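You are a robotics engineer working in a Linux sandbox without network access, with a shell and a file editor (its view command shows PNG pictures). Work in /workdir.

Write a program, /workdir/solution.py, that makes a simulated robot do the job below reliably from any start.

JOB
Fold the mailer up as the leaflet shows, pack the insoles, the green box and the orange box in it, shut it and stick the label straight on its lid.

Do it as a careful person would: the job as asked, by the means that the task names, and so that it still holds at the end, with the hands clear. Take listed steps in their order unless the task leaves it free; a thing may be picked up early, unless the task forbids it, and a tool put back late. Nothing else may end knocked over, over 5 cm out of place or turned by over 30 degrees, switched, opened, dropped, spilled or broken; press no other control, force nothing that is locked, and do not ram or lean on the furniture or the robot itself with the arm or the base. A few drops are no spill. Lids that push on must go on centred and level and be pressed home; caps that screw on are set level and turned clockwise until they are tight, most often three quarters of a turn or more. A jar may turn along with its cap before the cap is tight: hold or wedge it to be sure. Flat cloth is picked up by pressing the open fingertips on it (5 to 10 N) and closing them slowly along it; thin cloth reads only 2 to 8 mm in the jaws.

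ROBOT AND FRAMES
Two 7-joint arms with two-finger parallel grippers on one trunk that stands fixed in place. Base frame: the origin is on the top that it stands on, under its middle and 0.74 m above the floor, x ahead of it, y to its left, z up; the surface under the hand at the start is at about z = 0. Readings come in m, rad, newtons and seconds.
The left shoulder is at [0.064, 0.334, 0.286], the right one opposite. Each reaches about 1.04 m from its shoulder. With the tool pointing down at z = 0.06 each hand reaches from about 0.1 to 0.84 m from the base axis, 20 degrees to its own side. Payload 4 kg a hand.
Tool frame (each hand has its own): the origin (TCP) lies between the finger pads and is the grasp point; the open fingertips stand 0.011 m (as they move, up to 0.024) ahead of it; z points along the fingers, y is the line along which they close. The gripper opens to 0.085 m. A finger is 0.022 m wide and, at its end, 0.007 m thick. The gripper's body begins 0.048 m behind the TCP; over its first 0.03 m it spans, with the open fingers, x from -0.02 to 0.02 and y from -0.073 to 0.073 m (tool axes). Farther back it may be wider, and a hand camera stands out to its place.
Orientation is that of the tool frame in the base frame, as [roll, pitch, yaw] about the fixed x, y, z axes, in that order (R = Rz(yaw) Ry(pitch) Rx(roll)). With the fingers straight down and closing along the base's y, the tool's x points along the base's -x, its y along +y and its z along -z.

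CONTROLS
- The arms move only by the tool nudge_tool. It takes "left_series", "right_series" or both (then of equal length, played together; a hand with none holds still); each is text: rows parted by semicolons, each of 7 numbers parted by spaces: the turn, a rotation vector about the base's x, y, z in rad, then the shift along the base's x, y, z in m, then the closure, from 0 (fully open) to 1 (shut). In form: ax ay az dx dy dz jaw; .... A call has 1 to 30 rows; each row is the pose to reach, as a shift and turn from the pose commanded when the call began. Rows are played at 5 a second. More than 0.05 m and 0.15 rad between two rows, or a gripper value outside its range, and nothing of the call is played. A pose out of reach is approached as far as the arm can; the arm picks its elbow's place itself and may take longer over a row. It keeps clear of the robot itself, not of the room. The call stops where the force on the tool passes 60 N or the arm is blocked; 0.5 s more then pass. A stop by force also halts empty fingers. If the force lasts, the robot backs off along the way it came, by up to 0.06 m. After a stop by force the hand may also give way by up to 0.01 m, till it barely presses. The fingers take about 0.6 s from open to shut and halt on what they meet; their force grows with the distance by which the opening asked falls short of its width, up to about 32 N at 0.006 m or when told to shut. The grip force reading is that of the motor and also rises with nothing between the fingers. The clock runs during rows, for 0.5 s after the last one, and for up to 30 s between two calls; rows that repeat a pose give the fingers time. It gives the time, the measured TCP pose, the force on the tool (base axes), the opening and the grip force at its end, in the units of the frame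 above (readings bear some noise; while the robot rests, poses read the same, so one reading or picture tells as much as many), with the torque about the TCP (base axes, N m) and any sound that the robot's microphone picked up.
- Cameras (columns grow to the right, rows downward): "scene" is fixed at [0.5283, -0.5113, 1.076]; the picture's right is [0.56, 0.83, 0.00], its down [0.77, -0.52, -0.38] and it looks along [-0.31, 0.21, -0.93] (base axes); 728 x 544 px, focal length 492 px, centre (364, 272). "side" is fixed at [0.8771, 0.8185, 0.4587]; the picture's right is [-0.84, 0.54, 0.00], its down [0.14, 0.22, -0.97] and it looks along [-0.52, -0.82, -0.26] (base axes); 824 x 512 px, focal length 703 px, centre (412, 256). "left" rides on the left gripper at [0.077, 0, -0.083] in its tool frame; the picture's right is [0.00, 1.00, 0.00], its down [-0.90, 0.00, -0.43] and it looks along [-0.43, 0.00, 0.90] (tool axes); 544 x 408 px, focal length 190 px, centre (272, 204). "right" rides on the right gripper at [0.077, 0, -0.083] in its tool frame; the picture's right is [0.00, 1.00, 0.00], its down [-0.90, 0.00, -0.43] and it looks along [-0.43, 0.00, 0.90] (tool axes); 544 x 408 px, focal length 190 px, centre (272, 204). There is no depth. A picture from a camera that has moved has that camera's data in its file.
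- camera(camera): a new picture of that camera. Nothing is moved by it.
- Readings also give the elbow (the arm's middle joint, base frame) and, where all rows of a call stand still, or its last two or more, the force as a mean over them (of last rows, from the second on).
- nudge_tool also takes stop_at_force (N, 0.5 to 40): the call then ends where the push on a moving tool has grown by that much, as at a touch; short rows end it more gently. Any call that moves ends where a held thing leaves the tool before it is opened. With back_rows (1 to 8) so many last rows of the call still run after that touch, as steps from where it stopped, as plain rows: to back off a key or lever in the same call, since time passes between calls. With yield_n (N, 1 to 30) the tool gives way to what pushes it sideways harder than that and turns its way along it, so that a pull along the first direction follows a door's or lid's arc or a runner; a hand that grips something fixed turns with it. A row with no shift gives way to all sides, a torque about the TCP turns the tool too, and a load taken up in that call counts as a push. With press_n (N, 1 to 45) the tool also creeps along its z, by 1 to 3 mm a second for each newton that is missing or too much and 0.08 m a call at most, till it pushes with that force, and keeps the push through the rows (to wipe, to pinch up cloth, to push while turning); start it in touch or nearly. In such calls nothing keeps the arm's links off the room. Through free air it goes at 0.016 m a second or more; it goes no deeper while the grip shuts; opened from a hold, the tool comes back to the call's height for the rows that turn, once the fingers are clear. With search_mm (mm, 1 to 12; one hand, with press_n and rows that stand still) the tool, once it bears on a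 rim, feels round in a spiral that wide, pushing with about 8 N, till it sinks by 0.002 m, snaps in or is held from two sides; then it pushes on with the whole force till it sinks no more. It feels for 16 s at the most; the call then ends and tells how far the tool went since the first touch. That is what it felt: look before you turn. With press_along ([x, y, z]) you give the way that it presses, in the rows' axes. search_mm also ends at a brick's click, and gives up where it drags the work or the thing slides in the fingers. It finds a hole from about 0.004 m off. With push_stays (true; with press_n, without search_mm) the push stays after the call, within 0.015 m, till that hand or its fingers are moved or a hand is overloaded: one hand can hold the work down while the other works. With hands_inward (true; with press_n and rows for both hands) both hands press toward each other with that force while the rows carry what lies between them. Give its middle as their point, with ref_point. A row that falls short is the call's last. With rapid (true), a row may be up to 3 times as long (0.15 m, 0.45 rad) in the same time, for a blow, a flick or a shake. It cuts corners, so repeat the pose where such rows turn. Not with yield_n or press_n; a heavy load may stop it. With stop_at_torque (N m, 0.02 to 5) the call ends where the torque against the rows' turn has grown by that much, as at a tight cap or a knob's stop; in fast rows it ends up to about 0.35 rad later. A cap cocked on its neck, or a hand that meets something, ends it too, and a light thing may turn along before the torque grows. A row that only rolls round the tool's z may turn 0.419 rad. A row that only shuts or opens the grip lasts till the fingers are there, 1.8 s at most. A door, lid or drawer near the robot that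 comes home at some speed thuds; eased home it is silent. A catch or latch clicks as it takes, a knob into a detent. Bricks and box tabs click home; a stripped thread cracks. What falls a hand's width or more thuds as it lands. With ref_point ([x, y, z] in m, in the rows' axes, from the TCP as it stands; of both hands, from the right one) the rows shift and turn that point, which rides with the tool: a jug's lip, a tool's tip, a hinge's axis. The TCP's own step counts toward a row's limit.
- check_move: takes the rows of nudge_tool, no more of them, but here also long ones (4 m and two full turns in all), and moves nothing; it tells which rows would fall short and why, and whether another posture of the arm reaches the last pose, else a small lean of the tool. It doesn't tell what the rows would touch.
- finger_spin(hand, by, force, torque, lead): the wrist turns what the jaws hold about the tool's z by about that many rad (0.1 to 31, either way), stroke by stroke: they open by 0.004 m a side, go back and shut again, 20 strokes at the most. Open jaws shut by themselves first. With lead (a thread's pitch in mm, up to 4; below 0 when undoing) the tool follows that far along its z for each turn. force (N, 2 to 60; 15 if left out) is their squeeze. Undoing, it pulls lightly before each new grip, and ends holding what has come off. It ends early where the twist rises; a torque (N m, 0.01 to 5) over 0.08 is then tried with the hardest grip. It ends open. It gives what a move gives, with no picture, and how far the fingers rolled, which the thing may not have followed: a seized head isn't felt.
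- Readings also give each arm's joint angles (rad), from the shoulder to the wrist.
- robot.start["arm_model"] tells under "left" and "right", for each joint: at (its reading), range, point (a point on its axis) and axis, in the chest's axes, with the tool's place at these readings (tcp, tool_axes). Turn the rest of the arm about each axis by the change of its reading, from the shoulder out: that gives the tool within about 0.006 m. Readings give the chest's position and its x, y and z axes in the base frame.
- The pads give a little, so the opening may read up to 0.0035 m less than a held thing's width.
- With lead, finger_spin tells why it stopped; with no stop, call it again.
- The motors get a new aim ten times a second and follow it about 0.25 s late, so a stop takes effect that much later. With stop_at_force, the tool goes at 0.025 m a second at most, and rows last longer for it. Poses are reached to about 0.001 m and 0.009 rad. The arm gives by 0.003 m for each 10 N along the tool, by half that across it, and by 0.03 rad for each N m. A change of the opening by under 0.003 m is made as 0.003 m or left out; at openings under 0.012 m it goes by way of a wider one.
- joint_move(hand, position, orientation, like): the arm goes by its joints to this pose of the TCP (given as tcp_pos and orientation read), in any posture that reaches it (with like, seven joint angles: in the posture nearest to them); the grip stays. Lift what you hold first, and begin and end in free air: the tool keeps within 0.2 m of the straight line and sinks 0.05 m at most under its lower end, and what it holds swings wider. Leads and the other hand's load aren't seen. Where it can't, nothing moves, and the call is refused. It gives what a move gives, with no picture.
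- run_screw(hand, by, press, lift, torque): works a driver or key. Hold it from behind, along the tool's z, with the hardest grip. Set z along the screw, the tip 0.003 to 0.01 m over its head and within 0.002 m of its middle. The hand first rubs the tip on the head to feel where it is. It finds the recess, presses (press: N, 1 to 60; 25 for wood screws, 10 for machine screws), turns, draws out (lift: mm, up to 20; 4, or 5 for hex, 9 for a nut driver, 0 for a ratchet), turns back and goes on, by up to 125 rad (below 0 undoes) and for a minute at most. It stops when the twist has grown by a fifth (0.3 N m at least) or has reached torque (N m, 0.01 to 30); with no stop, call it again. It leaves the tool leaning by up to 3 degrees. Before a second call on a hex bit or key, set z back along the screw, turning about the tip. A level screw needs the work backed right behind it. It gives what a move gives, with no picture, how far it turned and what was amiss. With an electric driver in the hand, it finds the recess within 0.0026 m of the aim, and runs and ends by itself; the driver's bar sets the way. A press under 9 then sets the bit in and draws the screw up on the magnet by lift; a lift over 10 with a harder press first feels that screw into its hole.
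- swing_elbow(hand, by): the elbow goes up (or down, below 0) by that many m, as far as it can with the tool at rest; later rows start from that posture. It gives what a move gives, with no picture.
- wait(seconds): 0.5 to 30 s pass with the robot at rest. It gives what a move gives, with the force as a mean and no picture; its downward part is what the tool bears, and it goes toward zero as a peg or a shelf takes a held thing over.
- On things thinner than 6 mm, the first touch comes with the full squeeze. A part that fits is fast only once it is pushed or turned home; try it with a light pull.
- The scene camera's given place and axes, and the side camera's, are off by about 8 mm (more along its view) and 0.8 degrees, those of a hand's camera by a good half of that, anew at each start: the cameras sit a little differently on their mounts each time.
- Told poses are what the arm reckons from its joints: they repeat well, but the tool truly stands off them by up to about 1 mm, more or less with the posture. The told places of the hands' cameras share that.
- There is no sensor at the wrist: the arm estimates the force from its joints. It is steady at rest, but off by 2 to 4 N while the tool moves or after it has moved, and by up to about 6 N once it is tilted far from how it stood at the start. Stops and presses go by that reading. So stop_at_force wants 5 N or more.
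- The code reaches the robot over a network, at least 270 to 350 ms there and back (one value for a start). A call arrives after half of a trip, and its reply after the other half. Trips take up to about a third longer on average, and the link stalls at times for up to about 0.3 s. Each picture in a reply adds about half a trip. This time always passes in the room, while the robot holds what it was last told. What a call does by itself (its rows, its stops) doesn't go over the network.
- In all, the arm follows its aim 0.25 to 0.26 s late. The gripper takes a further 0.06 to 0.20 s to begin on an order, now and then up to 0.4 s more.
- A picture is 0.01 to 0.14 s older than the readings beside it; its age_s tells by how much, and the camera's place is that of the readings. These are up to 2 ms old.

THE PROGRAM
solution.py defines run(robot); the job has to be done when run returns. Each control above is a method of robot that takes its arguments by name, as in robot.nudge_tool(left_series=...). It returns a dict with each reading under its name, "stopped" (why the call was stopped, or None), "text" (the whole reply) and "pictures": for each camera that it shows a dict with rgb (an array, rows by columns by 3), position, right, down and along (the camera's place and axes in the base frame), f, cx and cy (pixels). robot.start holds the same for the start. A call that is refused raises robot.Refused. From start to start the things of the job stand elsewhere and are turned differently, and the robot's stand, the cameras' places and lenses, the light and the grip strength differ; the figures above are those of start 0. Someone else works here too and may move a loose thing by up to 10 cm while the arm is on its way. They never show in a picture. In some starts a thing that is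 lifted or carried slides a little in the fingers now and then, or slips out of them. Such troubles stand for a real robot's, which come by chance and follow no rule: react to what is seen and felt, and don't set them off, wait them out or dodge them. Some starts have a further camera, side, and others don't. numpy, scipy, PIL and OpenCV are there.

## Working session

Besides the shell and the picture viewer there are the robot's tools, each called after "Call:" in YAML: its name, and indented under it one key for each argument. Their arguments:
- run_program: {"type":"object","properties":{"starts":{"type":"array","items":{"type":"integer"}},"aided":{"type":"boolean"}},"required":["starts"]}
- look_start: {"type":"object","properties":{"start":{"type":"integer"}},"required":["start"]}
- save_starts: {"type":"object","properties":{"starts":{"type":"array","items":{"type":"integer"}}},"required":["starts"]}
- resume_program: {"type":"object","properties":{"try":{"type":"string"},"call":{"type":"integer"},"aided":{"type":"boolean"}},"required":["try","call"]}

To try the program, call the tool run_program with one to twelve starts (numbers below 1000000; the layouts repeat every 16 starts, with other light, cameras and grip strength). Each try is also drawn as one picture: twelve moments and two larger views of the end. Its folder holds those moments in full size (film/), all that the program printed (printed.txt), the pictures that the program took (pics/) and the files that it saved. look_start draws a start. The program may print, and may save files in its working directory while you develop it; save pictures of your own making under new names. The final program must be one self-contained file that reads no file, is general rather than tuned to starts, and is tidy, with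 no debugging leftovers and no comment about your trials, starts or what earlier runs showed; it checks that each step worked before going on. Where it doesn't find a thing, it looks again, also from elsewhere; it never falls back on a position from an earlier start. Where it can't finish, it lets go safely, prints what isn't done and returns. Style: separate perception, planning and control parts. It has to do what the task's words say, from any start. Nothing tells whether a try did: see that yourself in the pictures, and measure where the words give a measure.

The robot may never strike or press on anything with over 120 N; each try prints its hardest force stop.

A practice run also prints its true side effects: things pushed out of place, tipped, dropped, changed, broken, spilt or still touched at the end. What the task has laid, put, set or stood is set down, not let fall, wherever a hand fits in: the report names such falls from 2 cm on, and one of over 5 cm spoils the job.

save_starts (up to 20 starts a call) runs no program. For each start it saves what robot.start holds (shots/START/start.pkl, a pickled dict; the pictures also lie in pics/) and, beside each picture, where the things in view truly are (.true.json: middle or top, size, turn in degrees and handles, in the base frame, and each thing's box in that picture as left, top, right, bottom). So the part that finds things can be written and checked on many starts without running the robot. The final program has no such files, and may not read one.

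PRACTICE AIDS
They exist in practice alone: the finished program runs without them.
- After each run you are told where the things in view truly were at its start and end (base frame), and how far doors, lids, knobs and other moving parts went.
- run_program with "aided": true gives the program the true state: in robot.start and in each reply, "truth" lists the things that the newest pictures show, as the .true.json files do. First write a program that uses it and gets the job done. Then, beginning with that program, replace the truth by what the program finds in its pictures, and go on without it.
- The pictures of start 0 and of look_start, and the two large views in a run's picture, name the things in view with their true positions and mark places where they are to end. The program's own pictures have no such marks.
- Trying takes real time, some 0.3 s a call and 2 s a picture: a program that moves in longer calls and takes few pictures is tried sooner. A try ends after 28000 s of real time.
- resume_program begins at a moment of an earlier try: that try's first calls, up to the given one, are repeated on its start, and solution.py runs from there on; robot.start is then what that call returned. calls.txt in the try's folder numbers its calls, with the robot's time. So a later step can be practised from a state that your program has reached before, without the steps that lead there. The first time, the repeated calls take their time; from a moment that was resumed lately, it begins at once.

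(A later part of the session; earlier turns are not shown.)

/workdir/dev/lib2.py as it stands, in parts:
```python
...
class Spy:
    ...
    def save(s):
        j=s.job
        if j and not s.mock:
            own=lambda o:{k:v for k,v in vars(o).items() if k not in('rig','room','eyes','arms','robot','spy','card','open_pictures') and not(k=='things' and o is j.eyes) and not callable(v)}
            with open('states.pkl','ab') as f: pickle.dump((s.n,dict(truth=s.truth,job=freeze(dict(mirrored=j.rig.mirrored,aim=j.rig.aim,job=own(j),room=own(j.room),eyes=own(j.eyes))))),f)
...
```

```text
truly, parts that move: mailer right lid wing turns from 90 (shut) to 0 (open) degrees: 0 at the start, -23.5 to 157.9 on the way, 90.6 at the end; mailer right back ear turns from 90 (shut) to 0 (open) degrees: 0 at the start, -42.2 to 161.5 on the way, 89.4 at the end; mailer tuck flap turns from 90 (shut) to 0 (open) degrees: -0 at the start, -0 to 138.3 on the way, 88.5 at the end; mailer lid turns from 90 (shut) to 0 (open) degrees: -0 at the start, -48.9 to 91.5 on the way, 91.1 at the end; mailer right inner wall turns from 90 (shut) to 0 (open) degrees: -0 at the start, -0 to 114.8 on the way, 87.3 at the end; mailer right wall top turns from 90 (shut) to 0 (open) degrees: -0 at the start, -0.9 to 98.5 on the way, 92 at the end; mailer left lid wing turns from 90 (shut) to 0 (open) degrees: 0 at the start, 0 to 165.2 on the way, 94.9 at the end; mailer left back ear turns from 90 (shut) to 0 (open) degrees: 0 at the start, -42.2 to 157.5 on the way, 89.4 at the end
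All steps are done.

start 690000: the program ran to its end; ended at 705 s after 290 calls; force stops 0; side effects: none; picture: runs/100_start690000/film.png
truly, at the start (base frame, m): mailer middle [0.221, -0.22, 0.002], turned 96.0 degrees; insoles middle [0.16, -0.588, 0.017], turned -103.0 degrees; mailer inside top [0.217, -0.221, 0.003], turned 96.0 degrees; green box middle [0.081, -0.571, 0.017], turned -103.0 degrees; orange box middle [-0.002, -0.552, 0.017], turned -103.0 degrees; label middle [0.225, 0.164, 0.075], turned 73.0 degrees; work t-shirt middle [-0.052, -0.832, 0.048], its own corners (two of the hem, then the upper outer ends) [[-0.061, -0.738, 0.008], [-0.033, -0.842, 0.006], [-0.181, -0.751, 0.016], [0.007, -0.763, 0.005]], the middle of its top edge [-0.085, -0.942, 0.008], 12% lying open; laundry tub middle [-0.075, -0.84, 0.043], turned -180.0 degrees; goods board middle [0.086, -0.572, 0.005], turned -103.0 degrees; mailer right front ear middle [0.288, -0.102, 0.002], turned to -0.0 degrees (shut 90.0, open 0.0); mailer front wall middle [0.3, -0.212, 0.002], turned to 0.0 degrees (shut 90.0, open 0.0)
truly, at the end (base frame, m): mailer middle [0.251, -0.147, 0.002], turned 107.0 degrees; insoles middle [0.249, -0.143, 0.011], turned 112.0 degrees; mailer inside top [0.247, -0.148, 0.003], turned 107.0 degrees; green box middle [0.25, -0.144, 0.027], turned 107.0 degrees; orange box middle [0.251, -0.147, 0.043], turned 107.0 degrees; label middle [0.252, -0.147, 0.062], turned 107.0 degrees; mailer left wall top middle [0.276, -0.233, 0.062], turned to 93.2 degrees (shut 90.0, open 0.0); mailer left outer wall middle [0.277, -0.236, 0.032], turned to 89.6 degrees (shut 90.0, open 0.0); mailer left lid wing middle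 [0.272, -0.226, 0.038], turned to 90.4 degrees (shut 90.0, open 0.0); mailer right front ear middle [0.252, -0.052, 0.031], turned to 89.4 degrees (shut 90.0, open 0.0); mailer left inner wall middle [0.275, -0.23, 0.033], turned to 86.2 degrees (shut 90.0, open 0.0); mailer right wall top middle [0.225, -0.06, 0.062], turned to 91.2 degrees (shut 90.0, open 0.0); mailer left front ear middle [0.303, -0.225, 0.031], turned to 89.6 degrees (shut 90.0, open 0.0); mailer left back ear middle [0.25, -0.241, 0.03], turned to 89.7 degrees (shut 90.0, open 0.0); mailer right lid wing middle [0.226, -0.069, 0.038], turned to 91.8 degrees (shut 90.0, open 0.0); mailer right outer wall middle [0.224, -0.057, 0.032], turned to 89.5 degrees (shut 90.0, open 0.0)
truly, parts that move: mailer right front ear turns from 90 (shut) to 0 (open) degrees: -0 at the start, -25.8 to 163.4 on the way, 89.4 at the end; mailer front wall turns from 90 (shut) to 0 (open) degrees: 0 at the start, 0 to 145.7 on the way, 89.2 at the end; mailer left inner wall turns from 90 (shut) to 0 (open) degrees: -0 at the start, -0 to 111.4 on the way, 86.2 at the end; mailer left wall top turns from 90 (shut) to 0 (open) degrees: -0 at the start, -1.1 to 98.5 on the way, 93.2 at the end; mailer left front ear turns from 90 (shut) to 0 (open) degrees: -0 at the start, -25.8 to 164.8 on the way, 89.6 at the end; mailer left outer wall turns from 90 (shut) to 0 (open) degrees: -0 at the start, -0.1 to 90.6 on the way, 89.6 at the end; mailer left back ear turns from 90 (shut) to 0 (open) degrees: 0 at the start, -33.9 to 161.7 on the way, 89.7 at the end; mailer left lid wing turns from 90 (shut) to 0 (open) degrees: 0 at the start, -21.2 to 158 on the way, 90.4 at the end
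All steps are done.

start 970003: the program ran to its end; ended at 737 s after 290 calls; force stops 0; side effects: none; picture: runs/100_start970003/film.png
truly, at the start (base frame, m): mailer middle [0.228, -0.204, 0.002], turned 115.0 degrees; insoles middle [0.217, -0.56, 0.017], turned 1.0 degrees; mailer inside top [0.224, -0.206, 0.003], turned 115.0 degrees; green box middle [0.218, -0.641, 0.017], turned 1.0 degrees; orange box middle [0.22, -0.726, 0.017], turned 1.0 degrees; label middle [0.202, 0.146, 0.075], turned 61.0 degrees; mailer right front ear middle [0.252, -0.07, 0.002], turned to -0.0 degrees (shut 90.0, open 0.0); mailer front wall middle [0.299, -0.171, 0.002], turned to 0.0 degrees (shut 90.0, open 0.0); mailer left inner wall middle [0.307, -0.377, 0.002], turned to -0.0 degrees (shut 90.0, open 0.0); mailer left wall top middle [0.293, -0.347, 0.002], turned to -0.0 degrees (shut 90.0, open 0.0); mailer right outer wall middle [0.176, -0.091, 0.002], turned to -0.0 degrees (shut 90.0, open 0.0); mailer right wall top middle [0.162, -0.061, 0.002], turned to -0.0 degrees (shut 90.0, open 0.0); mailer left outer wall middle [0.279, -0.317, 0.002], turned to -0.0 degrees (shut 90.0, open 0.0); mailer left front ear middle [0.345, -0.273, 0.002], turned to -0.0 degrees (shut 90.0, open 0.0); mailer right inner wall middle [0.148, -0.031, 0.002], turned to -0.0 degrees (shut 90.0, open 0.0); mailer left back ear middle [0.203, -0.338, 0.002], turned to 0.0 degrees (shut 90.0, open 0.0)
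truly, at the end (base frame, m): mailer middle [0.25, -0.147, 0.002], turned 107.0 degrees; insoles middle [0.251, -0.147, 0.011], turned 110.0 degrees; mailer inside top [0.247, -0.148, 0.003], turned 107.0 degrees; green box middle [0.251, -0.148, 0.027], turned 106.0 degrees; orange box middle [0.251, -0.15, 0.043], turned 106.0 degrees; label middle [0.252, -0.146, 0.062], turned 104.0 degrees; mailer left wall top middle [0.276, -0.234, 0.062], turned to 93.5 degrees (shut 90.0, open 0.0); mailer left outer wall middle [0.277, -0.237, 0.032], turned to 89.6 degrees (shut 90.0, open 0.0); mailer right front ear middle [0.252, -0.053, 0.031], turned to 89.4 degrees (shut 90.0, open 0.0); mailer right wall top middle [0.225, -0.061, 0.062], turned to 91.7 degrees (shut 90.0, open 0.0); mailer left lid wing middle [0.272, -0.226, 0.038], turned to 89.9 degrees (shut 90.0, open 0.0); mailer left inner wall middle [0.275, -0.23, 0.032], turned to 85.8 degrees (shut 90.0, open 0.0); mailer left front ear middle [0.303, -0.226, 0.031], turned to 89.6 degrees (shut 90.0, open 0.0); mailer left back ear middle [0.25, -0.241, 0.03], turned to 89.7 degrees (shut 90.0, open 0.0); mailer right lid wing middle [0.226, -0.069, 0.038], turned to 90.8 degrees (shut 90.0, open 0.0); mailer right outer wall middle [0.224, -0.058, 0.032], turned to 89.6 degrees (shut 90.0, open 0.0)
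truly, parts that move: mailer right front ear turns from 90 (shut) to 0 (open) degrees: -0 at the start, -24.7 to 168.4 on the way, 89.4 at the end; mailer front wall turns from 90 (shut) to 0 (open) degrees: 0 at the start, 0 to 145.3 on the way, 89.2 at the end; mailer left inner wall turns from 90 (shut) to 0 (open) degrees: -0 at the start, -0 to 110.1 on the way, 85.8 at the end; mailer left wall top turns from 90 (shut) to 0 (open) degrees: -0 at the start, -1 to 97.6 on the way, 93.5 at the end; mailer right outer wall turns from 90 (shut) to 0 (open) degrees: -0 at the start, -0 to 90.5 on the way, 89.6 at the end; mailer right wall top turns from 90 (shut) to 0 (open) degrees: -0 at the start, -0 to 98.8 on the way, 91.7 at the end; mailer left outer wall turns from 90 (shut) to 0 (open) degrees: -0 at the start, -0 to 90.6 on the way, 89.6 at the end; mailer left front ear turns from 90 (shut) to 0 (open) degrees: -0 at the start, -24.7 to 166.3 on the way, 89.6 at the end
All steps are done.

start 980005: the program ran to its end; ended at 724 s after 293 calls; force stops 0; side effects: none; picture: runs/100_start980005/film.png
truly, at the start (base frame, m): mailer middle [0.187, -0.134, 0.002], turned 55.0 degrees; insoles middle [0.249, -0.485, 0.017], turned -14.0 degrees; mailer inside top [0.183, -0.131, 0.003], turned 55.0 degrees; green box middle [0.23, -0.563, 0.017], turned -14.0 degrees; orange box middle [0.21, -0.645, 0.017], turned -14.0 degrees; label middle [0.2, 0.146, 0.075], turned 88.0 degrees; mailer right front ear middle [0.315, -0.088, 0.002], turned to -0.0 degrees (shut 90.0, open 0.0); goods board middle [0.231, -0.558, 0.005], turned -14.0 degrees; mailer right inner wall middle [0.297, 0.022, 0.002], turned to -0.0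 degrees (shut 90.0, open 0.0); mailer right wall top middle [0.278, -0.005, 0.002], turned to -0.0 degrees (shut 90.0, open 0.0); mailer right outer wall middle [0.259, -0.033, 0.002], turned to -0.0 degrees (shut 90.0, open 0.0); mailer front wall middle [0.251, -0.179, 0.002], turned to 0.0 degrees (shut 90.0, open 0.0); mailer left front ear middle [0.186, -0.269, 0.002], turned to -0.0 degrees (shut 90.0, open 0.0); mailer right back ear middle [0.188, 0.002, 0.002], turned to 0.0 degrees (shut 90.0, open 0.0)
truly, at the end (base frame, m): mailer middle [0.251, -0.145, 0.002], turned 106.0 degrees; insoles middle [0.251, -0.141, 0.011], turned 111.0 degrees; mailer inside top [0.248, -0.146, 0.003], turned 106.0 degrees; green box middle [0.253, -0.144, 0.027], turned 106.0 degrees; orange box middle [0.251, -0.146, 0.043], turned 106.0 degrees; label middle [0.254, -0.14, 0.062], turned 103.0 degrees; mailer left wall top middle [0.277, -0.231, 0.062], turned to 93.0 degrees (shut 90.0, open 0.0); mailer right front ear middle [0.253, -0.05, 0.031], turned to 89.4 degrees (shut 90.0, open 0.0); mailer right wall top middle [0.226, -0.058, 0.062], turned to 91.5 degrees (shut 90.0, open 0.0); mailer left outer wall middle [0.278, -0.234, 0.032], turned to 89.6 degrees (shut 90.0, open 0.0); mailer left lid wing middle [0.273, -0.224, 0.038], turned to 90.1 degrees (shut 90.0, open 0.0); mailer left inner wall middle [0.276, -0.228, 0.033], turned to 86.3 degrees (shut 90.0, open 0.0); mailer left front ear middle [0.304, -0.223, 0.031], turned to 89.8 degrees (shut 90.0, open 0.0); mailer left back ear middle [0.251, -0.239, 0.03], turned to 89.9 degrees (shut 90.0, open 0.0); mailer right lid wing middle [0.227, -0.067, 0.038], turned to 90.7 degrees (shut 90.0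, open 0.0); mailer right outer wall middle [0.225, -0.055, 0.032], turned to 89.5 degrees (shut 90.0, open 0.0)
truly, parts that move: mailer right front ear turns from 90 (shut) to 0 (open) degrees: -0 at the start, -27.8 to 167.5 on the way, 89.4 at the end; mailer right inner wall turns from 90 (shut) to 0 (open) degrees: -0 at the start, -0 to 111 on the way, 87.9 at the end; mailer right wall top turns from 90 (shut) to 0 (open) degrees: -0 at the start, -0 to 98.7 on the way, 91.5 at the end; mailer right outer wall turns from 90 (shut) to 0 (open) degrees: -0 at the start, -0 to 90.6 on the way, 89.5 at the end; mailer front wall turns from 90 (shut) to 0 (open) degrees: 0 at the start, 0 to 146.4 on the way, 89.2 at the end; mailer left front ear turns from 90 (shut) to 0 (open) degrees: -0 at the start, -27.8 to 167.2 on the way, 89.8 at the end; mailer right back ear turns from 90 (shut) to 0 (open) degrees: 0 at the start, -15 to 158.5 on the way, 89.4 at the end; mailer left inner wall turns from 90 (shut) to 0 (open) degrees: -0 at the start, -0 to 111.2 on the way, 86.3 at the end
All steps are done.

start 990009: the program ran to its end; ended at 783 s after 319 calls; force stops 1, the hardest at 60 N; side effects: none; picture: runs/100_start990009/film.png
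truly, at the start (base frame, m): mailer middle [0.208, -0.274, 0.002], turned 117.0 degrees; insoles middle [0.094, -0.622, 0.017], turned 92.0 degrees; mailer inside top [0.205, -0.276, 0.003], turned 117.0 degrees; green box middle [0.175, -0.62, 0.017], turned 92.0 degrees; orange box middle [0.26, -0.618, 0.017], turned 92.0 degrees; label middle [0.201, 0.096, 0.075], turned 104.0 degrees; work t-shirt middle [-0.052, -0.882, 0.048], its own corners (two of the hem, then the upper outer ends) [[-0.061, -0.788, 0.008], [-0.033, -0.892, 0.006], [-0.181, -0.801, 0.016], [0.007, -0.813, 0.005]], the middle of its top edge [-0.085, -0.992, 0.008], 12% lying open; laundry tub middle [-0.075, -0.89, 0.043], turned -180.0 degrees; goods board middle [0.17, -0.62, 0.005], turned 92.0 degrees; mailer right front ear middle [0.227, -0.14, 0.002], turned to -0.0 degrees (shut 90.0, open 0.0); mailer front wall middle [0.279, -0.238, 0.002], turned to 0.0 degrees (shut 90.0, open 0.0)
truly, at the end (base frame, m): mailer middle [0.252, -0.146, 0.002], turned 106.0 degrees; insoles middle [0.255, -0.149, 0.011], turned -68.0 degrees; mailer inside top [0.248, -0.147, 0.003], turned 106.0 degrees; green box middle [0.254, -0.144, 0.027], turned -74.0 degrees; orange box middle [0.253, -0.145, 0.043], turned -74.0 degrees; label middle [0.251, -0.148, 0.062], turned 107.0 degrees; mailer left wall top middle [0.277, -0.233, 0.062], turned to 92.3 degrees (shut 90.0, open 0.0); mailer left outer wall middle [0.278, -0.236, 0.032], turned to 89.6 degrees (shut 90.0, open 0.0); mailer left lid wing middle [0.273, -0.225, 0.038], turned to 90.3 degrees (shut 90.0, open 0.0); mailer right front ear middle [0.254, -0.052, 0.031], turned to 89.4 degrees (shut 90.0, open 0.0); mailer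 right wall top middle [0.227, -0.06, 0.062], turned to 91.3 degrees (shut 90.0, open 0.0); mailer left inner wall middle [0.276, -0.229, 0.033], turned to 87.1 degrees (shut 90.0, open 0.0); mailer left front ear middle [0.304, -0.225, 0.031], turned to 89.6 degrees (shut 90.0, open 0.0); mailer left back ear middle [0.251, -0.24, 0.03], turned to 89.8 degrees (shut 90.0, open 0.0); mailer right lid wing middle [0.228, -0.068, 0.038], turned to 91.5 degrees (shut 90.0, open 0.0); mailer right outer wall middle [0.226, -0.056, 0.032], turned to 89.5 degrees (shut 90.0, open 0.0)
truly, parts that move: mailer right front ear turns from 90 (shut) to 0 (open) degrees: -0 at the start, -20.6 to 164.8 on the way, 89.4 at the end; mailer front wall turns from 90 (shut) to 0 (open) degrees: 0 at the start, 0 to 143.8 on the way, 89.2 at the end; mailer left inner wall turns from 90 (shut) to 0 (open) degrees: -0 at the start, -0 to 119.8 on the way, 87.1 at the end; mailer left wall top turns from 90 (shut) to 0 (open) degrees: -0 at the start, -0.8 to 98.8 on the way, 92.3 at the end; mailer left outer wall turns from 90 (shut) to 0 (open) degrees: -0 at the start, -0 to 90.6 on the way, 89.6 at the end; mailer left front ear turns from 90 (shut) to 0 (open) degrees: -0 at the start, -20.6 to 163.3 on the way, 89.6 at the end; mailer left back ear turns from 90 (shut) to 0 (open) degrees: 0 at the start, -35.5 to 161.2 on the way, 89.8 at the end; mailer left lid wing turns from 90 (shut) to 0 (open) degrees: 0 at the start, -21.5 to 157.7 on the way, 90.3 at the end
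While trying to fold the first side in: stopped in row 13 (right hand): the force on the tool passed its limit at 60 N (the readings are from after the stop); the commanded pose is now the measured one
All steps are done.

start 451612: the program ran to its end; ended at 717 s after 302 calls; force stops 0; side effects: none; picture: runs/100_start451612/film.png
truly, at the start (base frame, m): mailer middle [0.223, -0.235, 0.002], turned 81.0 degrees; insoles middle [0.243, -0.715, 0.017], turned -177.0 degrees; mailer inside top [0.219, -0.234, 0.003], turned 81.0 degrees; green box middle [0.24, -0.634, 0.017], turned -177.0 degrees; orange box middle [0.236, -0.549, 0.017], turned -177.0 degrees; label middle [0.194, 0.05, 0.075], turned 75.0 degrees; mailer right front ear middle [0.318, -0.138, 0.002], turned to -0.0 degrees (shut 90.0, open 0.0); mailer right inner wall middle [0.253, -0.047, 0.002], turned to -0.0 degrees (shut 90.0, open 0.0); mailer right wall top middle [0.248, -0.079, 0.002], turned to -0.0 degrees (shut 90.0, open 0.0); goods board middle [0.24, -0.639, 0.005], turned -177.0 degrees; mailer right outer wall middle [0.243, -0.113, 0.002], turned to -0.0 degrees (shut 90.0, open 0.0); mailer front wall middle [0.301, -0.248, 0.002], turned to 0.0 degrees (shut 90.0, open 0.0); mailer right back ear middle [0.164, -0.113, 0.002], turned to 0.0 degrees (shut 90.0, open 0.0); label feeder middle [0.145, 0.063, 0.038], turned 75.0 degrees; work t-shirt middle [-0.052, -0.882, 0.048], its own corners (two of the hem, then the upper outer ends) [[-0.061, -0.788, 0.008], [-0.033, -0.892, 0.006], [-0.181, -0.801, 0.016], [0.007, -0.813, 0.005]], the middle of its top edge [-0.085, -0.992, 0.008], 12% lying open; laundry tub middle [-0.075, -0.89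, 0.043], turned -180.0 degrees
truly, at the end (base frame, m): mailer middle [0.252, -0.146, 0.002], turned 106.0 degrees; insoles middle [0.255, -0.147, 0.011], turned -71.0 degrees; mailer inside top [0.248, -0.147, 0.003], turned 106.0 degrees; green box middle [0.254, -0.146, 0.027], turned -74.0 degrees; orange box middle [0.254, -0.146, 0.043], turned -74.0 degrees; label middle [0.253, -0.147, 0.062], turned 105.0 degrees; mailer left wall top middle [0.276, -0.233, 0.062], turned to 92.8 degrees (shut 90.0, open 0.0); mailer left outer wall middle [0.277, -0.236, 0.032], turned to 89.6 degrees (shut 90.0, open 0.0); mailer left lid wing middle [0.273, -0.226, 0.038], turned to 90.0 degrees (shut 90.0, open 0.0); mailer right front ear middle [0.254, -0.052, 0.031], turned to 89.4 degrees (shut 90.0, open 0.0); mailer left inner wall middle [0.275, -0.229, 0.033], turned to 86.5 degrees (shut 90.0, open 0.0); mailer right wall top middle [0.227, -0.06, 0.062], turned to 91.3 degrees (shut 90.0, open 0.0); mailer left front ear middle [0.303, -0.225, 0.031], turned to 89.8 degrees (shut 90.0, open 0.0); mailer left back ear middle [0.25, -0.24, 0.03], turned to 90.0 degrees (shut 90.0, open 0.0); mailer right lid wing middle [0.228, -0.068, 0.038], turned to 91.4 degrees (shut 90.0, open 0.0); mailer right outer wall middle [0.226, -0.056, 0.032], turned to 89.5 degrees (shut 90.0, open 0.0)
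truly, parts that move: mailer right front ear turns from 90 (shut) to 0 (open) degrees: -0 at the start, -26.4 to 163.9 on the way, 89.4 at the end; mailer right inner wall turns from 90 (shut) to 0 (open) degrees: -0 at the start, -0 to 119.2 on the way, 88 at the end; mailer right wall top turns from 90 (shut) to 0 (open) degrees: -0 at the start, -0 to 94.2 on the way, 91.3 at the end; mailer right outer wall turns from 90 (shut) to 0 (open) degrees: -0 at the start, -0 to 90.5 on the way, 89.5 at the end; mailer front wall turns from 90 (shut) to 0 (open) degrees: 0 at the start, 0 to 145.9 on the way, 89.2 at the end; mailer right back ear turns from 90 (shut) to 0 (open) degrees: 0 at the start, -15.1 to 157 on the way, 89.4 at the end; mailer left front ear turns from 90 (shut) to 0 (open) degrees: -0 at the start, -26.4 to 164.8 on the way, 89.8 at the end; mailer left inner wall turns from 90 (shut) to 0 (open) degrees: -0 at the start, -0 to 114.7 on the way, 86.5 at the end
All steps are done.

start 461615: the program ran to its end; ended at 746 s after 301 calls; force stops 0; side effects: none; picture: runs/100_start461615/film.png
truly, at the start (base frame, m): mailer middle [0.152, -0.175, 0.002], turned 79.0 degrees; insoles middle [-0.008, -0.566, 0.017], turned 87.0 degrees; mailer inside top [0.148, -0.174, 0.003], turned 79.0 degrees; green box middle [0.072, -0.571, 0.017], turned 87.0 degrees; orange box middle [0.157, -0.576, 0.017], turned 87.0 degrees; label middle [0.108, 0.165, 0.075], turned 115.0 degrees; mailer left front ear middle [0.208, -0.299, 0.002], turned to -0.0 degrees (shut 90.0, open 0.0); mailer right front ear middle [0.25, -0.081, 0.002], turned to -0.0 degrees (shut 90.0, open 0.0); mailer left inner wall middle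 [0.116, -0.363, 0.002], turned to -0.0 degrees (shut 90.0, open 0.0); mailer left wall top middle [0.122, -0.33, 0.002], turned to -0.0 degrees (shut 90.0, open 0.0); mailer left outer wall middle [0.129, -0.297, 0.002], turned to -0.0 degrees (shut 90.0, open 0.0); mailer front wall middle [0.23, -0.19, 0.002], turned to 0.0 degrees (shut 90.0, open 0.0); goods board middle [0.067, -0.571, 0.005], turned 87.0 degrees
truly, at the end (base frame, m): mailer middle [0.251, -0.146, 0.002], turned 101.0 degrees; insoles middle [0.252, -0.147, 0.011], turned -74.0 degrees; mailer inside top [0.248, -0.147, 0.003], turned 101.0 degrees; green box middle [0.252, -0.145, 0.027], turned -79.0 degrees; orange box middle [0.251, -0.146, 0.043], turned -79.0 degrees; label middle [0.252, -0.146, 0.062], turned 101.0 degrees; mailer left wall top middle [0.268, -0.234, 0.062], turned to 92.7 degrees (shut 90.0, open 0.0); mailer left outer wall middle [0.269, -0.238, 0.032], turned to 89.6 degrees (shut 90.0, open 0.0); mailer left lid wing middle [0.265, -0.226, 0.038], turned to 90.7 degrees (shut 90.0, open 0.0); mailer right front ear middle [0.262, -0.052, 0.031], turned to 89.4 degrees (shut 90.0, open 0.0); mailer left inner wall middle [0.268, -0.231, 0.033], turned to 86.6 degrees (shut 90.0, open 0.0); mailer right wall top middle [0.235, -0.057, 0.062], turned to 91.7 degrees (shut 90.0, open 0.0); mailer left front ear middle [0.296, -0.229, 0.031], turned to 89.9 degrees (shut 90.0, open 0.0); mailer left back ear middle [0.242, -0.239, 0.03], turned to 90.0 degrees (shut 90.0, open 0.0); mailer right lid wing middle [0.235, -0.066, 0.038], turned to 91.0 degrees (shut 90.0, open 0.0); mailer right outer wall middle [0.234, -0.054, 0.032], turned to 89.6 degrees (shut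 90.0, open 0.0)
truly, parts that move: mailer left front ear turns from 90 (shut) to 0 (open) degrees: -0 at the start, -25.8 to 166.1 on the way, 89.9 at the end; mailer right front ear turns from 90 (shut) to 0 (open) degrees: -0 at the start, -25.8 to 164.8 on the way, 89.4 at the end; mailer left inner wall turns from 90 (shut) to 0 (open) degrees: -0 at the start, -0 to 110.7 on the way, 86.6 at the end; mailer left wall top turns from 90 (shut) to 0 (open) degrees: -0 at the start, -1.1 to 98.9 on the way, 92.7 at the end; mailer left outer wall turns from 90 (shut) to 0 (open) degrees: -0 at the start, -0 to 90.6 on the way, 89.6 at the end; mailer front wall turns from 90 (shut) to 0 (open) degrees: 0 at the start, 0 to 145.7 on the way, 89.2 at the end; mailer right inner wall turns from 90 (shut) to 0 (open) degrees: -0 at the start, -0 to 110.9 on the way, 87.7 at the end; mailer right wall top turns from 90 (shut) to 0 (open) degrees: -0 at the start, -0 to 98.5 on the way, 91.7 at the end
All steps are done.

start 471606: the program ran to its end; ended at 740 s after 303 calls; force stops 0; side effects: none; picture: runs/100_start471606/film.png
truly, at the start (base frame, m): mailer middle [0.216, -0.17, 0.002], turned 72.0 degrees; insoles middle [0.242, -0.61, 0.017], turned -180.0 degrees; mailer inside top [0.212, -0.169, 0.003], turned 72.0 degrees; green box middle [0.242, -0.53, 0.017], turned -180.0 degrees; orange box middle [0.242, -0.445, 0.017], turned -180.0 degrees; label middle [0.25, 0.181, 0.075], turned 103.0 degrees; goods board middle [0.242, -0.535, 0.005], turned -180.0 degrees; mailer right front ear middle [0.324, -0.087, 0.002], turned to -0.0 degrees (shut 90.0, open 0.0); mailer right inner wall middle [0.274, 0.012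, 0.002], turned to -0.0 degrees (shut 90.0, open 0.0); mailer right wall top middle [0.264, -0.019, 0.002], turned to -0.0 degrees (shut 90.0, open 0.0); mailer right outer wall middle [0.254, -0.052, 0.002], turned to -0.0 degrees (shut 90.0, open 0.0); mailer front wall middle [0.292, -0.194, 0.002], turned to 0.0 degrees (shut 90.0, open 0.0)
truly, at the end (base frame, m): mailer middle [0.255, -0.143, 0.002], turned 105.0 degrees; insoles middle [0.258, -0.147, 0.011], turned -68.0 degrees; mailer inside top [0.251, -0.144, 0.003], turned 105.0 degrees; green box middle [0.255, -0.144, 0.027], turned -74.0 degrees; orange box middle [0.249, -0.146, 0.043], turned -74.0 degrees; label middle [0.259, -0.139, 0.062], turned 103.0 degrees; mailer left wall top middle [0.278, -0.23, 0.062], turned to 93.2 degrees (shut 90.0, open 0.0); mailer right wall top middle [0.231, -0.056, 0.062], turned to 91.7 degrees (shut 90.0, open 0.0); mailer right front ear middle [0.258, -0.049, 0.031], turned to 89.4 degrees (shut 90.0, open 0.0); mailer left outer wall middle [0.279, -0.234, 0.032], turned to 89.6 degrees (shut 90.0, open 0.0); mailer left lid wing middle [0.275, -0.223, 0.038], turned to 90.3 degrees (shut 90.0, open 0.0); mailer left inner wall middle [0.277, -0.227, 0.033], turned to 86.2 degrees (shut 90.0, open 0.0); mailer left front ear middle [0.305, -0.223, 0.031], turned to 89.4 degrees (shut 90.0, open 0.0); mailer left back ear middle [0.252, -0.237, 0.03], turned to 89.4 degrees (shut 90.0, open 0.0); mailer right lid wing middle [0.232, -0.065, 0.038], turned to 91.4 degrees (shut 90.0, open 0.0); mailer right outer wall middle [0.23, -0.053, 0.032], turned to 89.6 degrees (shut 90.0, open 0.0)
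truly, parts that move: mailer right front ear turns from 90 (shut) to 0 (open) degrees: -0 at the start, -27.9 to 162.4 on the way, 89.4 at the end; mailer right inner wall turns from 90 (shut) to 0 (open) degrees: -0 at the start, -0 to 111.6 on the way, 87.6 at the end; mailer right wall top turns from 90 (shut) to 0 (open) degrees: -0 at the start, -0 to 97.7 on the way, 91.7 at the end; mailer right outer wall turns from 90 (shut) to 0 (open) degrees: -0 at the start, -0 to 90.5 on the way, 89.6 at the end; mailer front wall turns from 90 (shut) to 0 (open) degrees: 0 at the start, 0 to 146.7 on the way, 89.2 at the end; mailer left front ear turns from 90 (shut) to 0 (open) degrees: -0 at the start, -27.9 to 166.7 on the way, 89.4 at the end; mailer left inner wall turns from 90 (shut) to 0 (open) degrees: -0 at the start, -0 to 111.3 on the way, 86.2 at the end; mailer left wall top turns from 90 (shut) to 0 (open) degrees: -0 at the start, -1 to 98.9 on the way, 93.2 at the end
All steps are done.

start 481610: the program ran to its end; ended at 711 s after 294 calls; force stops 0; side effects: none; picture: runs/100_start481610/film.png
truly, at the start (base frame, m): mailer middle [0.211, -0.173, 0.002], turned 65.0 degrees; insoles middle [0.039, -0.554, 0.017], turned 93.0 degrees; mailer inside top [0.207, -0.171, 0.003], turned 65.0 degrees; green box middle [0.119, -0.55, 0.017], turned 93.0 degrees; orange box middle [0.204, -0.546, 0.017], turned 93.0 degrees; label middle [0.179, 0.145, 0.075], turned 99.0 degrees; mailer right front ear middle [0.328, -0.104, 0.002], turned to -0.0 degrees (shut 90.0, open 0.0); mailer right wall top middle [0.277, -0.029, 0.002], turned to -0.0 degrees (shut 90.0, open 0.0); mailer right inner wall middle [0.291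, 0.001, 0.002], turned to -0.0 degrees (shut 90.0, open 0.0); mailer right outer wall middle [0.263, -0.06, 0.002], turned to -0.0 degrees (shut 90.0, open 0.0); mailer front wall middle [0.283, -0.206, 0.002], turned to 0.0 degrees (shut 90.0, open 0.0); mailer right back ear middle [0.187, -0.039, 0.002], turned to 0.0 degrees (shut 90.0, open 0.0); goods board middle [0.114, -0.551, 0.005], turned 93.0 degrees; mailer back wall middle [0.139, -0.14, 0.002], turned to -0.0 degrees (shut 90.0, open 0.0); mailer right lid wing middle [0.112, -0.013, 0.002], turned to 0.0 degrees (shut 90.0, open 0.0); label feeder middle [0.129, 0.137, 0.038], turned 99.0 degrees
truly, at the end (base frame, m): mailer middle [0.25, -0.147, 0.002], turned 107.0 degrees; insoles middle [0.252, -0.149, 0.011], turned -68.0 degrees; mailer inside top [0.246, -0.148, 0.003], turned 107.0 degrees; green box middle [0.249, -0.145, 0.027], turned -73.0 degrees; orange box middle [0.25, -0.148, 0.043], turned -73.0 degrees; label middle [0.251, -0.147, 0.062], turned 106.0 degrees; mailer left wall top middle [0.276, -0.233, 0.062], turned to 92.3 degrees (shut 90.0, open 0.0); mailer left outer wall middle [0.277, -0.236, 0.032], turned to 89.6 degrees (shut 90.0, open 0.0); mailer left lid wing middle [0.273, -0.226, 0.038], turned to 90.2 degrees (shut 90.0, open 0.0); mailer left inner wall middle [0.275, -0.23, 0.033], turned to 87.0 degrees (shut 90.0, open 0.0); mailer right front ear middle [0.251, -0.053, 0.031], turned to 89.4 degrees (shut 90.0, open 0.0); mailer right wall top middle [0.224, -0.061, 0.062], turned to 91.6 degrees (shut 90.0, open 0.0); mailer left front ear middle [0.303, -0.225, 0.031], turned to 89.7 degrees (shut 90.0, open 0.0); mailer left back ear middle [0.251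, -0.241, 0.03], turned to 90.0 degrees (shut 90.0, open 0.0); mailer right lid wing middle [0.225, -0.069, 0.038], turned to 91.2 degrees (shut 90.0, open 0.0); mailer right outer wall middle [0.223, -0.057, 0.032], turned to 89.6 degrees (shut 90.0, open 0.0)
truly, parts that move: mailer right front ear turns from 90 (shut) to 0 (open) degrees: -0 at the start, -27.7 to 165.6 on the way, 89.4 at the end; mailer right wall top turns from 90 (shut) to 0 (open) degrees: -0 at the start, -0 to 98.6 on the way, 91.6 at the end; mailer right inner wall turns from 90 (shut) to 0 (open) degrees: -0 at the start, -0 to 118.3 on the way, 87.7 at the end; mailer right outer wall turns from 90 (shut) to 0 (open) degrees: -0 at the start, -0 to 90.5 on the way, 89.6 at the end; mailer front wall turns from 90 (shut) to 0 (open) degrees: 0 at the start, 0 to 146.4 on the way, 89.2 at the end; mailer right back ear turns from 90 (shut) to 0 (open) degrees: 0 at the start, -13.1 to 154.1 on the way, 89.4 at the end; mailer back wall turns from 90 (shut) to 0 (open) degrees: -0 at the start, -0 to 149.2 on the way, 91.2 at the end; mailer right lid wing turns from 90 (shut) to 0 (open) degrees: 0 at the start, 0 to 159.5 on the way, 91.2 at the end
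All steps are done.

start 491613: the program ran to its end; ended at 724 s after 290 calls; force stops 0; side effects: none; picture: runs/100_start491613/film.png
truly, at the start (base frame, m): mailer middle [0.214, -0.193, 0.002], turned 73.0 degrees; insoles middle [0.198, -0.72, 0.017], turned 178.0 degrees; mailer inside top [0.21, -0.192, 0.003], turned 73.0 degrees; green box middle [0.201, -0.64, 0.017], turned 178.0 degrees; orange box middle [0.204, -0.555, 0.017], turned 178.0 degrees; label middle [0.189, 0.149, 0.075], turned 75.0 degrees; work t-shirt middle [-0.052, -0.832, 0.048], its own corners (two of the hem, then the upper outer ends) [[-0.061, -0.738, 0.008], [-0.033, -0.842, 0.006], [-0.181, -0.751, 0.016], [0.007, -0.763, 0.005]], the middle of its top edge [-0.085, -0.942, 0.008], 12% lying open; goods board middle [0.201, -0.645, 0.005], turned 178.0 degrees; laundry tub middle [-0.075, -0.84, 0.043], turned -180.0 degrees; mailer right front ear middle [0.321, -0.109, 0.002], turned to -0.0 degrees (shut 90.0, open 0.0); mailer right inner wall middle [0.269, -0.01, 0.002], turned to -0.0 degrees (shut 90.0, open 0.0); mailer right wall top middle [0.259, -0.042, 0.002], turned to -0.0 degrees (shut 90.0, open 0.0); mailer front wall middle [0.29, -0.216, 0.002], turned to 0.0 degrees (shut 90.0, open 0.0); mailer right outer wall middle [0.25, -0.074, 0.002], turned to -0.0 degrees (shut 90.0, open 0.0); mailer left inner wall middle [0.159, -0.375, 0.002], turned to -0.0 degrees (shut 90.0, open 0.0)
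truly, at the end (base frame, m): mailer middle [0.252, -0.147, 0.002], turned 106.0 degrees; insoles middle [0.255, -0.149, 0.011], turned -68.0 degrees; mailer inside top [0.248, -0.148, 0.003], turned 106.0 degrees; green box middle [0.252, -0.143, 0.027], turned -75.0 degrees; orange box middle [0.253, -0.146, 0.043], turned -73.0 degrees; label middle [0.254, -0.148, 0.062], turned 107.0 degrees; mailer left wall top middle [0.278, -0.234, 0.062], turned to 92.7 degrees (shut 90.0, open 0.0); mailer left outer wall middle [0.279, -0.237, 0.032], turned to 89.6 degrees (shut 90.0, open 0.0); mailer right front ear middle [0.253, -0.053, 0.031], turned to 89.4 degrees (shut 90.0, open 0.0); mailer right wall top middle [0.226, -0.061, 0.062], turned to 91.5 degrees (shut 90.0, open 0.0); mailer left lid wing middle [0.274, -0.226, 0.038], turned to 90.4 degrees (shut 90.0, open 0.0); mailer left inner wall middle [0.277, -0.23, 0.033], turned to 86.6 degrees (shut 90.0, open 0.0); mailer left front ear middle [0.304, -0.226, 0.031], turned to 89.7 degrees (shut 90.0, open 0.0); mailer left back ear middle [0.252, -0.241, 0.03], turned to 89.9 degrees (shut 90.0, open 0.0); mailer right lid wing middle [0.228, -0.07, 0.038], turned to 91.8 degrees (shut 90.0, open 0.0); mailer right outer wall middle [0.226, -0.058, 0.032], turned to 89.5 degrees (shut 90.0, open 0.0)
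truly, parts that move: mailer right front ear turns from 90 (shut) to 0 (open) degrees: -0 at the start, -26.3 to 166.7 on the way, 89.4 at the end; mailer right inner wall turns from 90 (shut) to 0 (open) degrees: -0 at the start, -0 to 115.7 on the way, 87.8 at the end; mailer right wall top turns from 90 (shut) to 0 (open) degrees: -0 at the start, -0 to 98.5 on the way, 91.5 at the end; mailer front wall turns from 90 (shut) to 0 (open) degrees: 0 at the start, 0 to 145.9 on the way, 89.2 at the end; mailer right outer wall turns from 90 (shut) to 0 (open) degrees: -0 at the start, -0 to 90.5 on the way, 89.5 at the end; mailer left inner wall turns from 90 (shut) to 0 (open) degrees: -0 at the start, -0 to 119.2 on the way, 86.6 at the end; mailer left front ear turns from 90 (shut) to 0 (open) degrees: -0 at the start, -26.3 to 164 on the way, 89.7 at the end; mailer left wall top turns from 90 (shut) to 0 (open) degrees: -0 at the start, -0.8 to 98.7 on the way, 92.7 at the end
All steps are done.
```

```bash
cd /workdir && cp solution.py good_100.py && cmp solution.py runs/100_start590008/solution.py && echo same; for d in runs/100_*; do w=$(grep -n -m1 wait $d/calls.txt | cut -d: -f2 | awk '{print $1}'); echo -n "$(basename $d | sed 's/start//'):$w  "; done; echo; grep -n -i -B4 -A2 "stop\|force" runs/100_start590008/calls.txt | cut -c1-160 | head -20; sed -n 17,40p runs/100_start590008/calls.txt | cut -c1-100 | tr '\n' '|'; echo; sed -n 50,125p runs/100_start990009/calls.txt | cut -c1-100 | tr '\n' '|'; ls runs/100_start590008/pics | head -20 | tr '\n' ' '; echo; ls runs/100_start990009/pics | sed -n 18,50p | tr '\n' ' '; python3 -c "
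from PIL import Image, ImageDraw
import glob
ds=sorted(glob.glob('runs/100_*'))
im=Image.open(ds[0]+'/film.png'); W,H=im.size
out=Image.new('RGB',(3*640,4*220),'white')
for i,d in enumerate(ds):
    c=Image.open(d+'/film.png').crop((0,H-400,W,H)).resize((640,200))
    out.paste(c,((i%3)*640,(i//3)*220+20)); ImageDraw.Draw(out).text(((i%3)*640+4,(i//3)*220+4),d,fill='black')
out.save('v/ends100.png')"
```

```text
same
100_451612:18  100_461615:18  100_471606:18  100_481610:18  100_491613:18  100_590008:47  100_670008:27  100_680008:27  100_690000:18  100_970003:18  100_980005:17  100_990009:17  
17 77.1 s joint_move|18 83.9 s nudge_tool|19 84.2 s camera|20 84.6 s camera|21 86.8 s nudge_tool|22 87.8 s nudge_tool|23 88.0 s camera|24 90.8 s nudge_tool|25 92.4 s nudge_tool|26 94.4 s nudge_tool|27 96.4 s nudge_tool|28 98.2 s nudge_tool|29 100.3 s nudge_tool|30 102.1 s nudge_tool|31 109.2 s joint_move|32 110.7 s nudge_tool|33 119.7 s joint_move|34 121.2 s nudge_tool|35 121.5 s camera|36 121.9 s camera|37 156.9 s joint_move|38 163.7 s nudge_tool|39 164.0 s camera|40 164.4 s camera|
50 147.1 s nudge_tool|51 148.5 s nudge_tool|52 149.7 s nudge_tool|53 151.5 s nudge_tool|54 155.9 s joint_move|55 156.2 s camera|56 156.6 s camera|57 159.8 s nudge_tool|58 161.4 s nudge_tool|59 164.6 s nudge_tool|60 164.9 s camera|61 165.4 s camera|62 168.7 s nudge_tool|63 170.1 s nudge_tool|64 171.9 s nudge_tool|65 172.2 s camera|66 172.6 s camera|67 177.1 s nudge_tool|68 177.4 s camera|69 177.8 s camera|70 180.0 s nudge_tool|71 180.3 s camera|72 185.5 s nudge_tool|73 186.7 s nudge_tool|74 188.1 s nudge_tool|75 189.4 s nudge_tool|76 192.6 s nudge_tool|77 193.7 s swing_elbow|78 194.8 s swing_elbow|79 195.0 s camera|80 195.5 s camera|81 199.9 s nudge_tool|82 201.3 s nudge_tool|83 203.2 s nudge_tool|84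 204.7 s nudge_tool|85 207.1 s nudge_tool|86 209.1 s nudge_tool|87 210.8 s nudge_tool|88 216.6 s joint_move|89 218.1 s nudge_tool|90 220.6 s joint_move|91 221.6 s nudge_tool|92 221.9 s camera|93 222.4 s camera|94 235.6 s nudge_tool|95 236.7 s swing_elbow|96 237.8 s swing_elbow|97 238.1 s camera|98 238.5 s camera|99 243.0 s nudge_tool|100 250.4 s nudge_tool|101 251.6 s nudge_tool|102 251.9 s camera|103 254.6 s nudge_tool|104 258.2 s nudge_tool|105 266.0 s wait|106 268.2 s nudge_tool|107 270.6 s nudge_tool|108 273.8 s nudge_tool|109 277.6 s wait|110 279.9 s nudge_tool|111 281.6 s nudge_tool|112 281.9 s camera|113 294.7 s nudge_tool|114 298.1 s nudge_tool|115 300.2 s nudge_tool|116 306.2 s nudge_tool|117 311.8 s nudge_tool|118 314.5 s nudge_tool|119 317.0 s nudge_tool|120 319.4 s nudge_tool|121 321.0 s nudge_tool|122 321.3 s camera|123 327.6 s nudge_tool|124 329.2 s nudge_tool|125 330.2 s nudge_tool|000_left.json 000_left.png 000_right.json 000_right.png 000_scene.json 000_scene.png 000_side.json 000_side.png 004_left.json 004_left.png 008_right.json 008_right.png 009_left.json 009_left.png 010_right.json 010_right.png 014_left.json 014_left.png 018_right.json 018_right.png 
013_left.png 014_right.json 014_right.png 016_left.json 016_left.png 027_left.json 027_left.png 029_right.json 029_right.png 034_left.json 034_left.png 035_right.json 035_right.png 041_left.json 041_left.png 042_right.json 042_right.png 046_left.json 046_left.png 047_right.json 047_right.png 051_left.json 051_left.png 057_left.json 057_left.png 058_right.json 058_right.png 072_left.json 072_left.png 073_right.json 073_right.png 078_left.json 078_left.png 
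```

View /workdir/v/ends100.png

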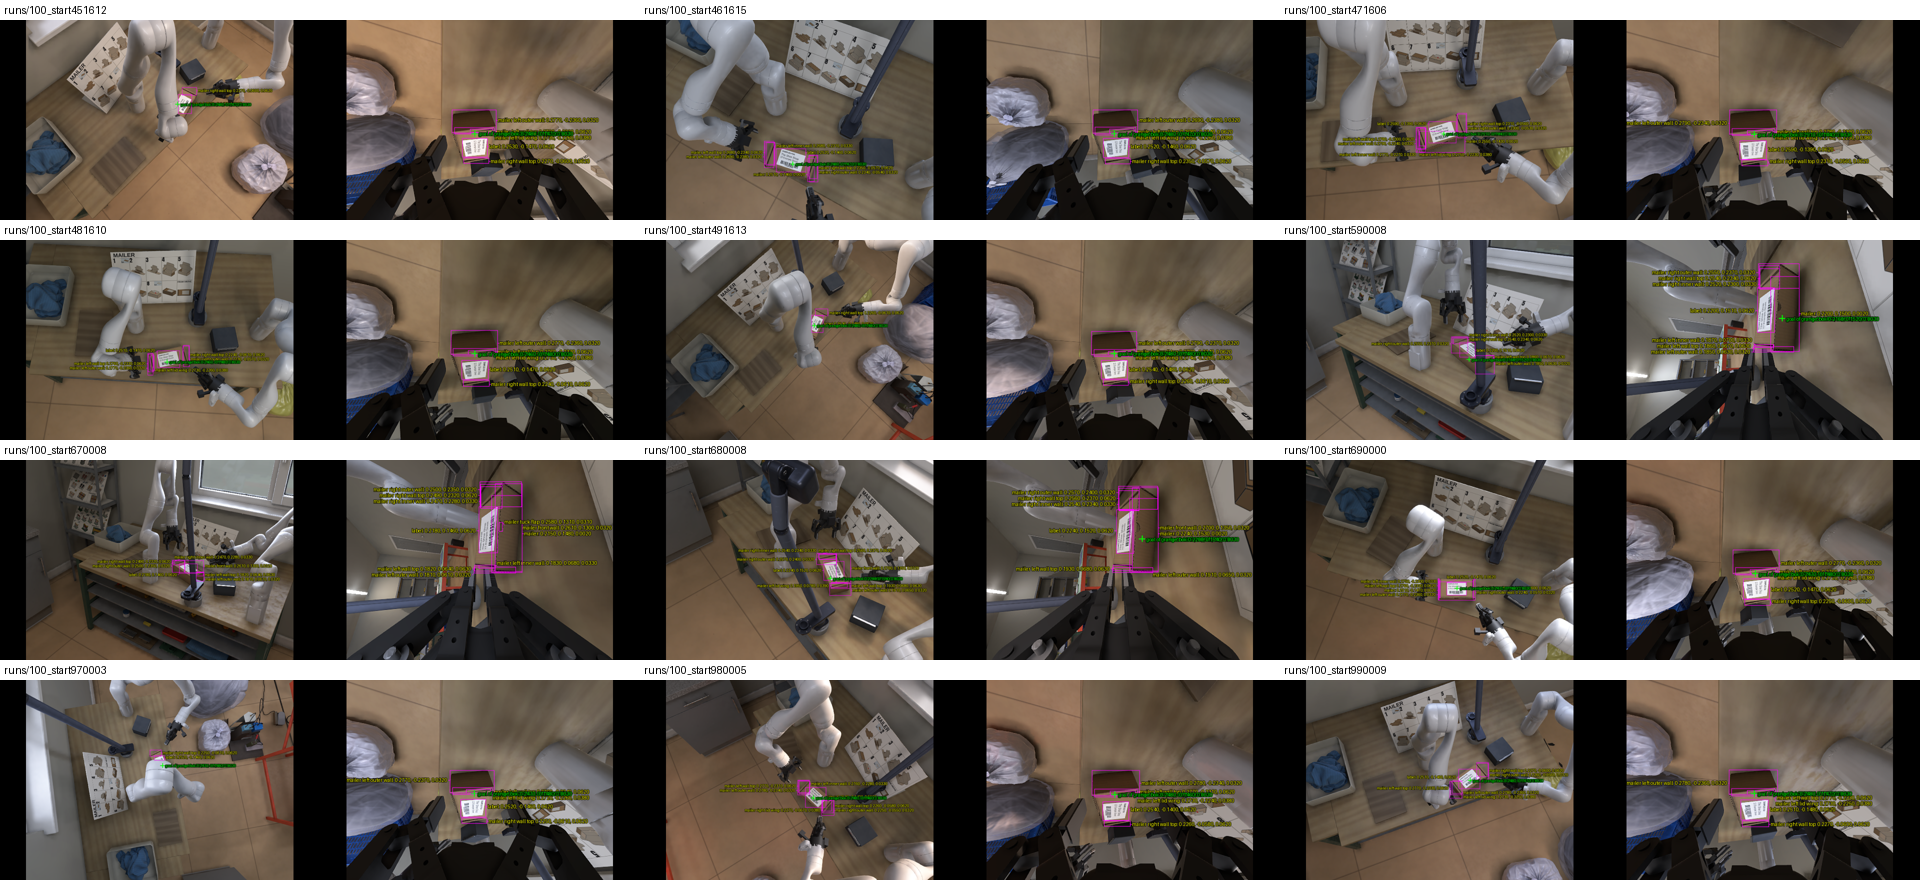

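```bash
cd /workdir && cmp solution.py good_100.py && echo identical; grep -nE "^(import|from) " solution.py; grep -niE "truth|debug|layout|trial|pickle|open\(|TODO|earlier run" solution.py; grep -n "print(" solution.py; head -14 solution.py
```

```text
identical
7:import contextlib
8:import copy
9:import itertools
10:import re
11:from collections import namedtuple
12:from functools import partial
13:from types import SimpleNamespace
15:import cv2
16:import numpy as np
17:from scipy import ndimage
18:from scipy.spatial.transform import Rotation
2261:                print(f"While trying to {name}: {trouble}")
2272:    print("Not done: " + "; ".join(undone) if undone else "All steps are done.")
"""Folds the mailer, packs the goods in it, shuts it and sticks the label on its lid.

The parts: geometry, models of the things, perception, planning, control.
Lengths are in metres and angles in radians, except in mm(), at(), leaning() and the fold angles,
which take millimetres and degrees.
"""
import contextlib
import copy
import itertools
import re
from collections import namedtuple
from functools import partial
from types import SimpleNamespace
```

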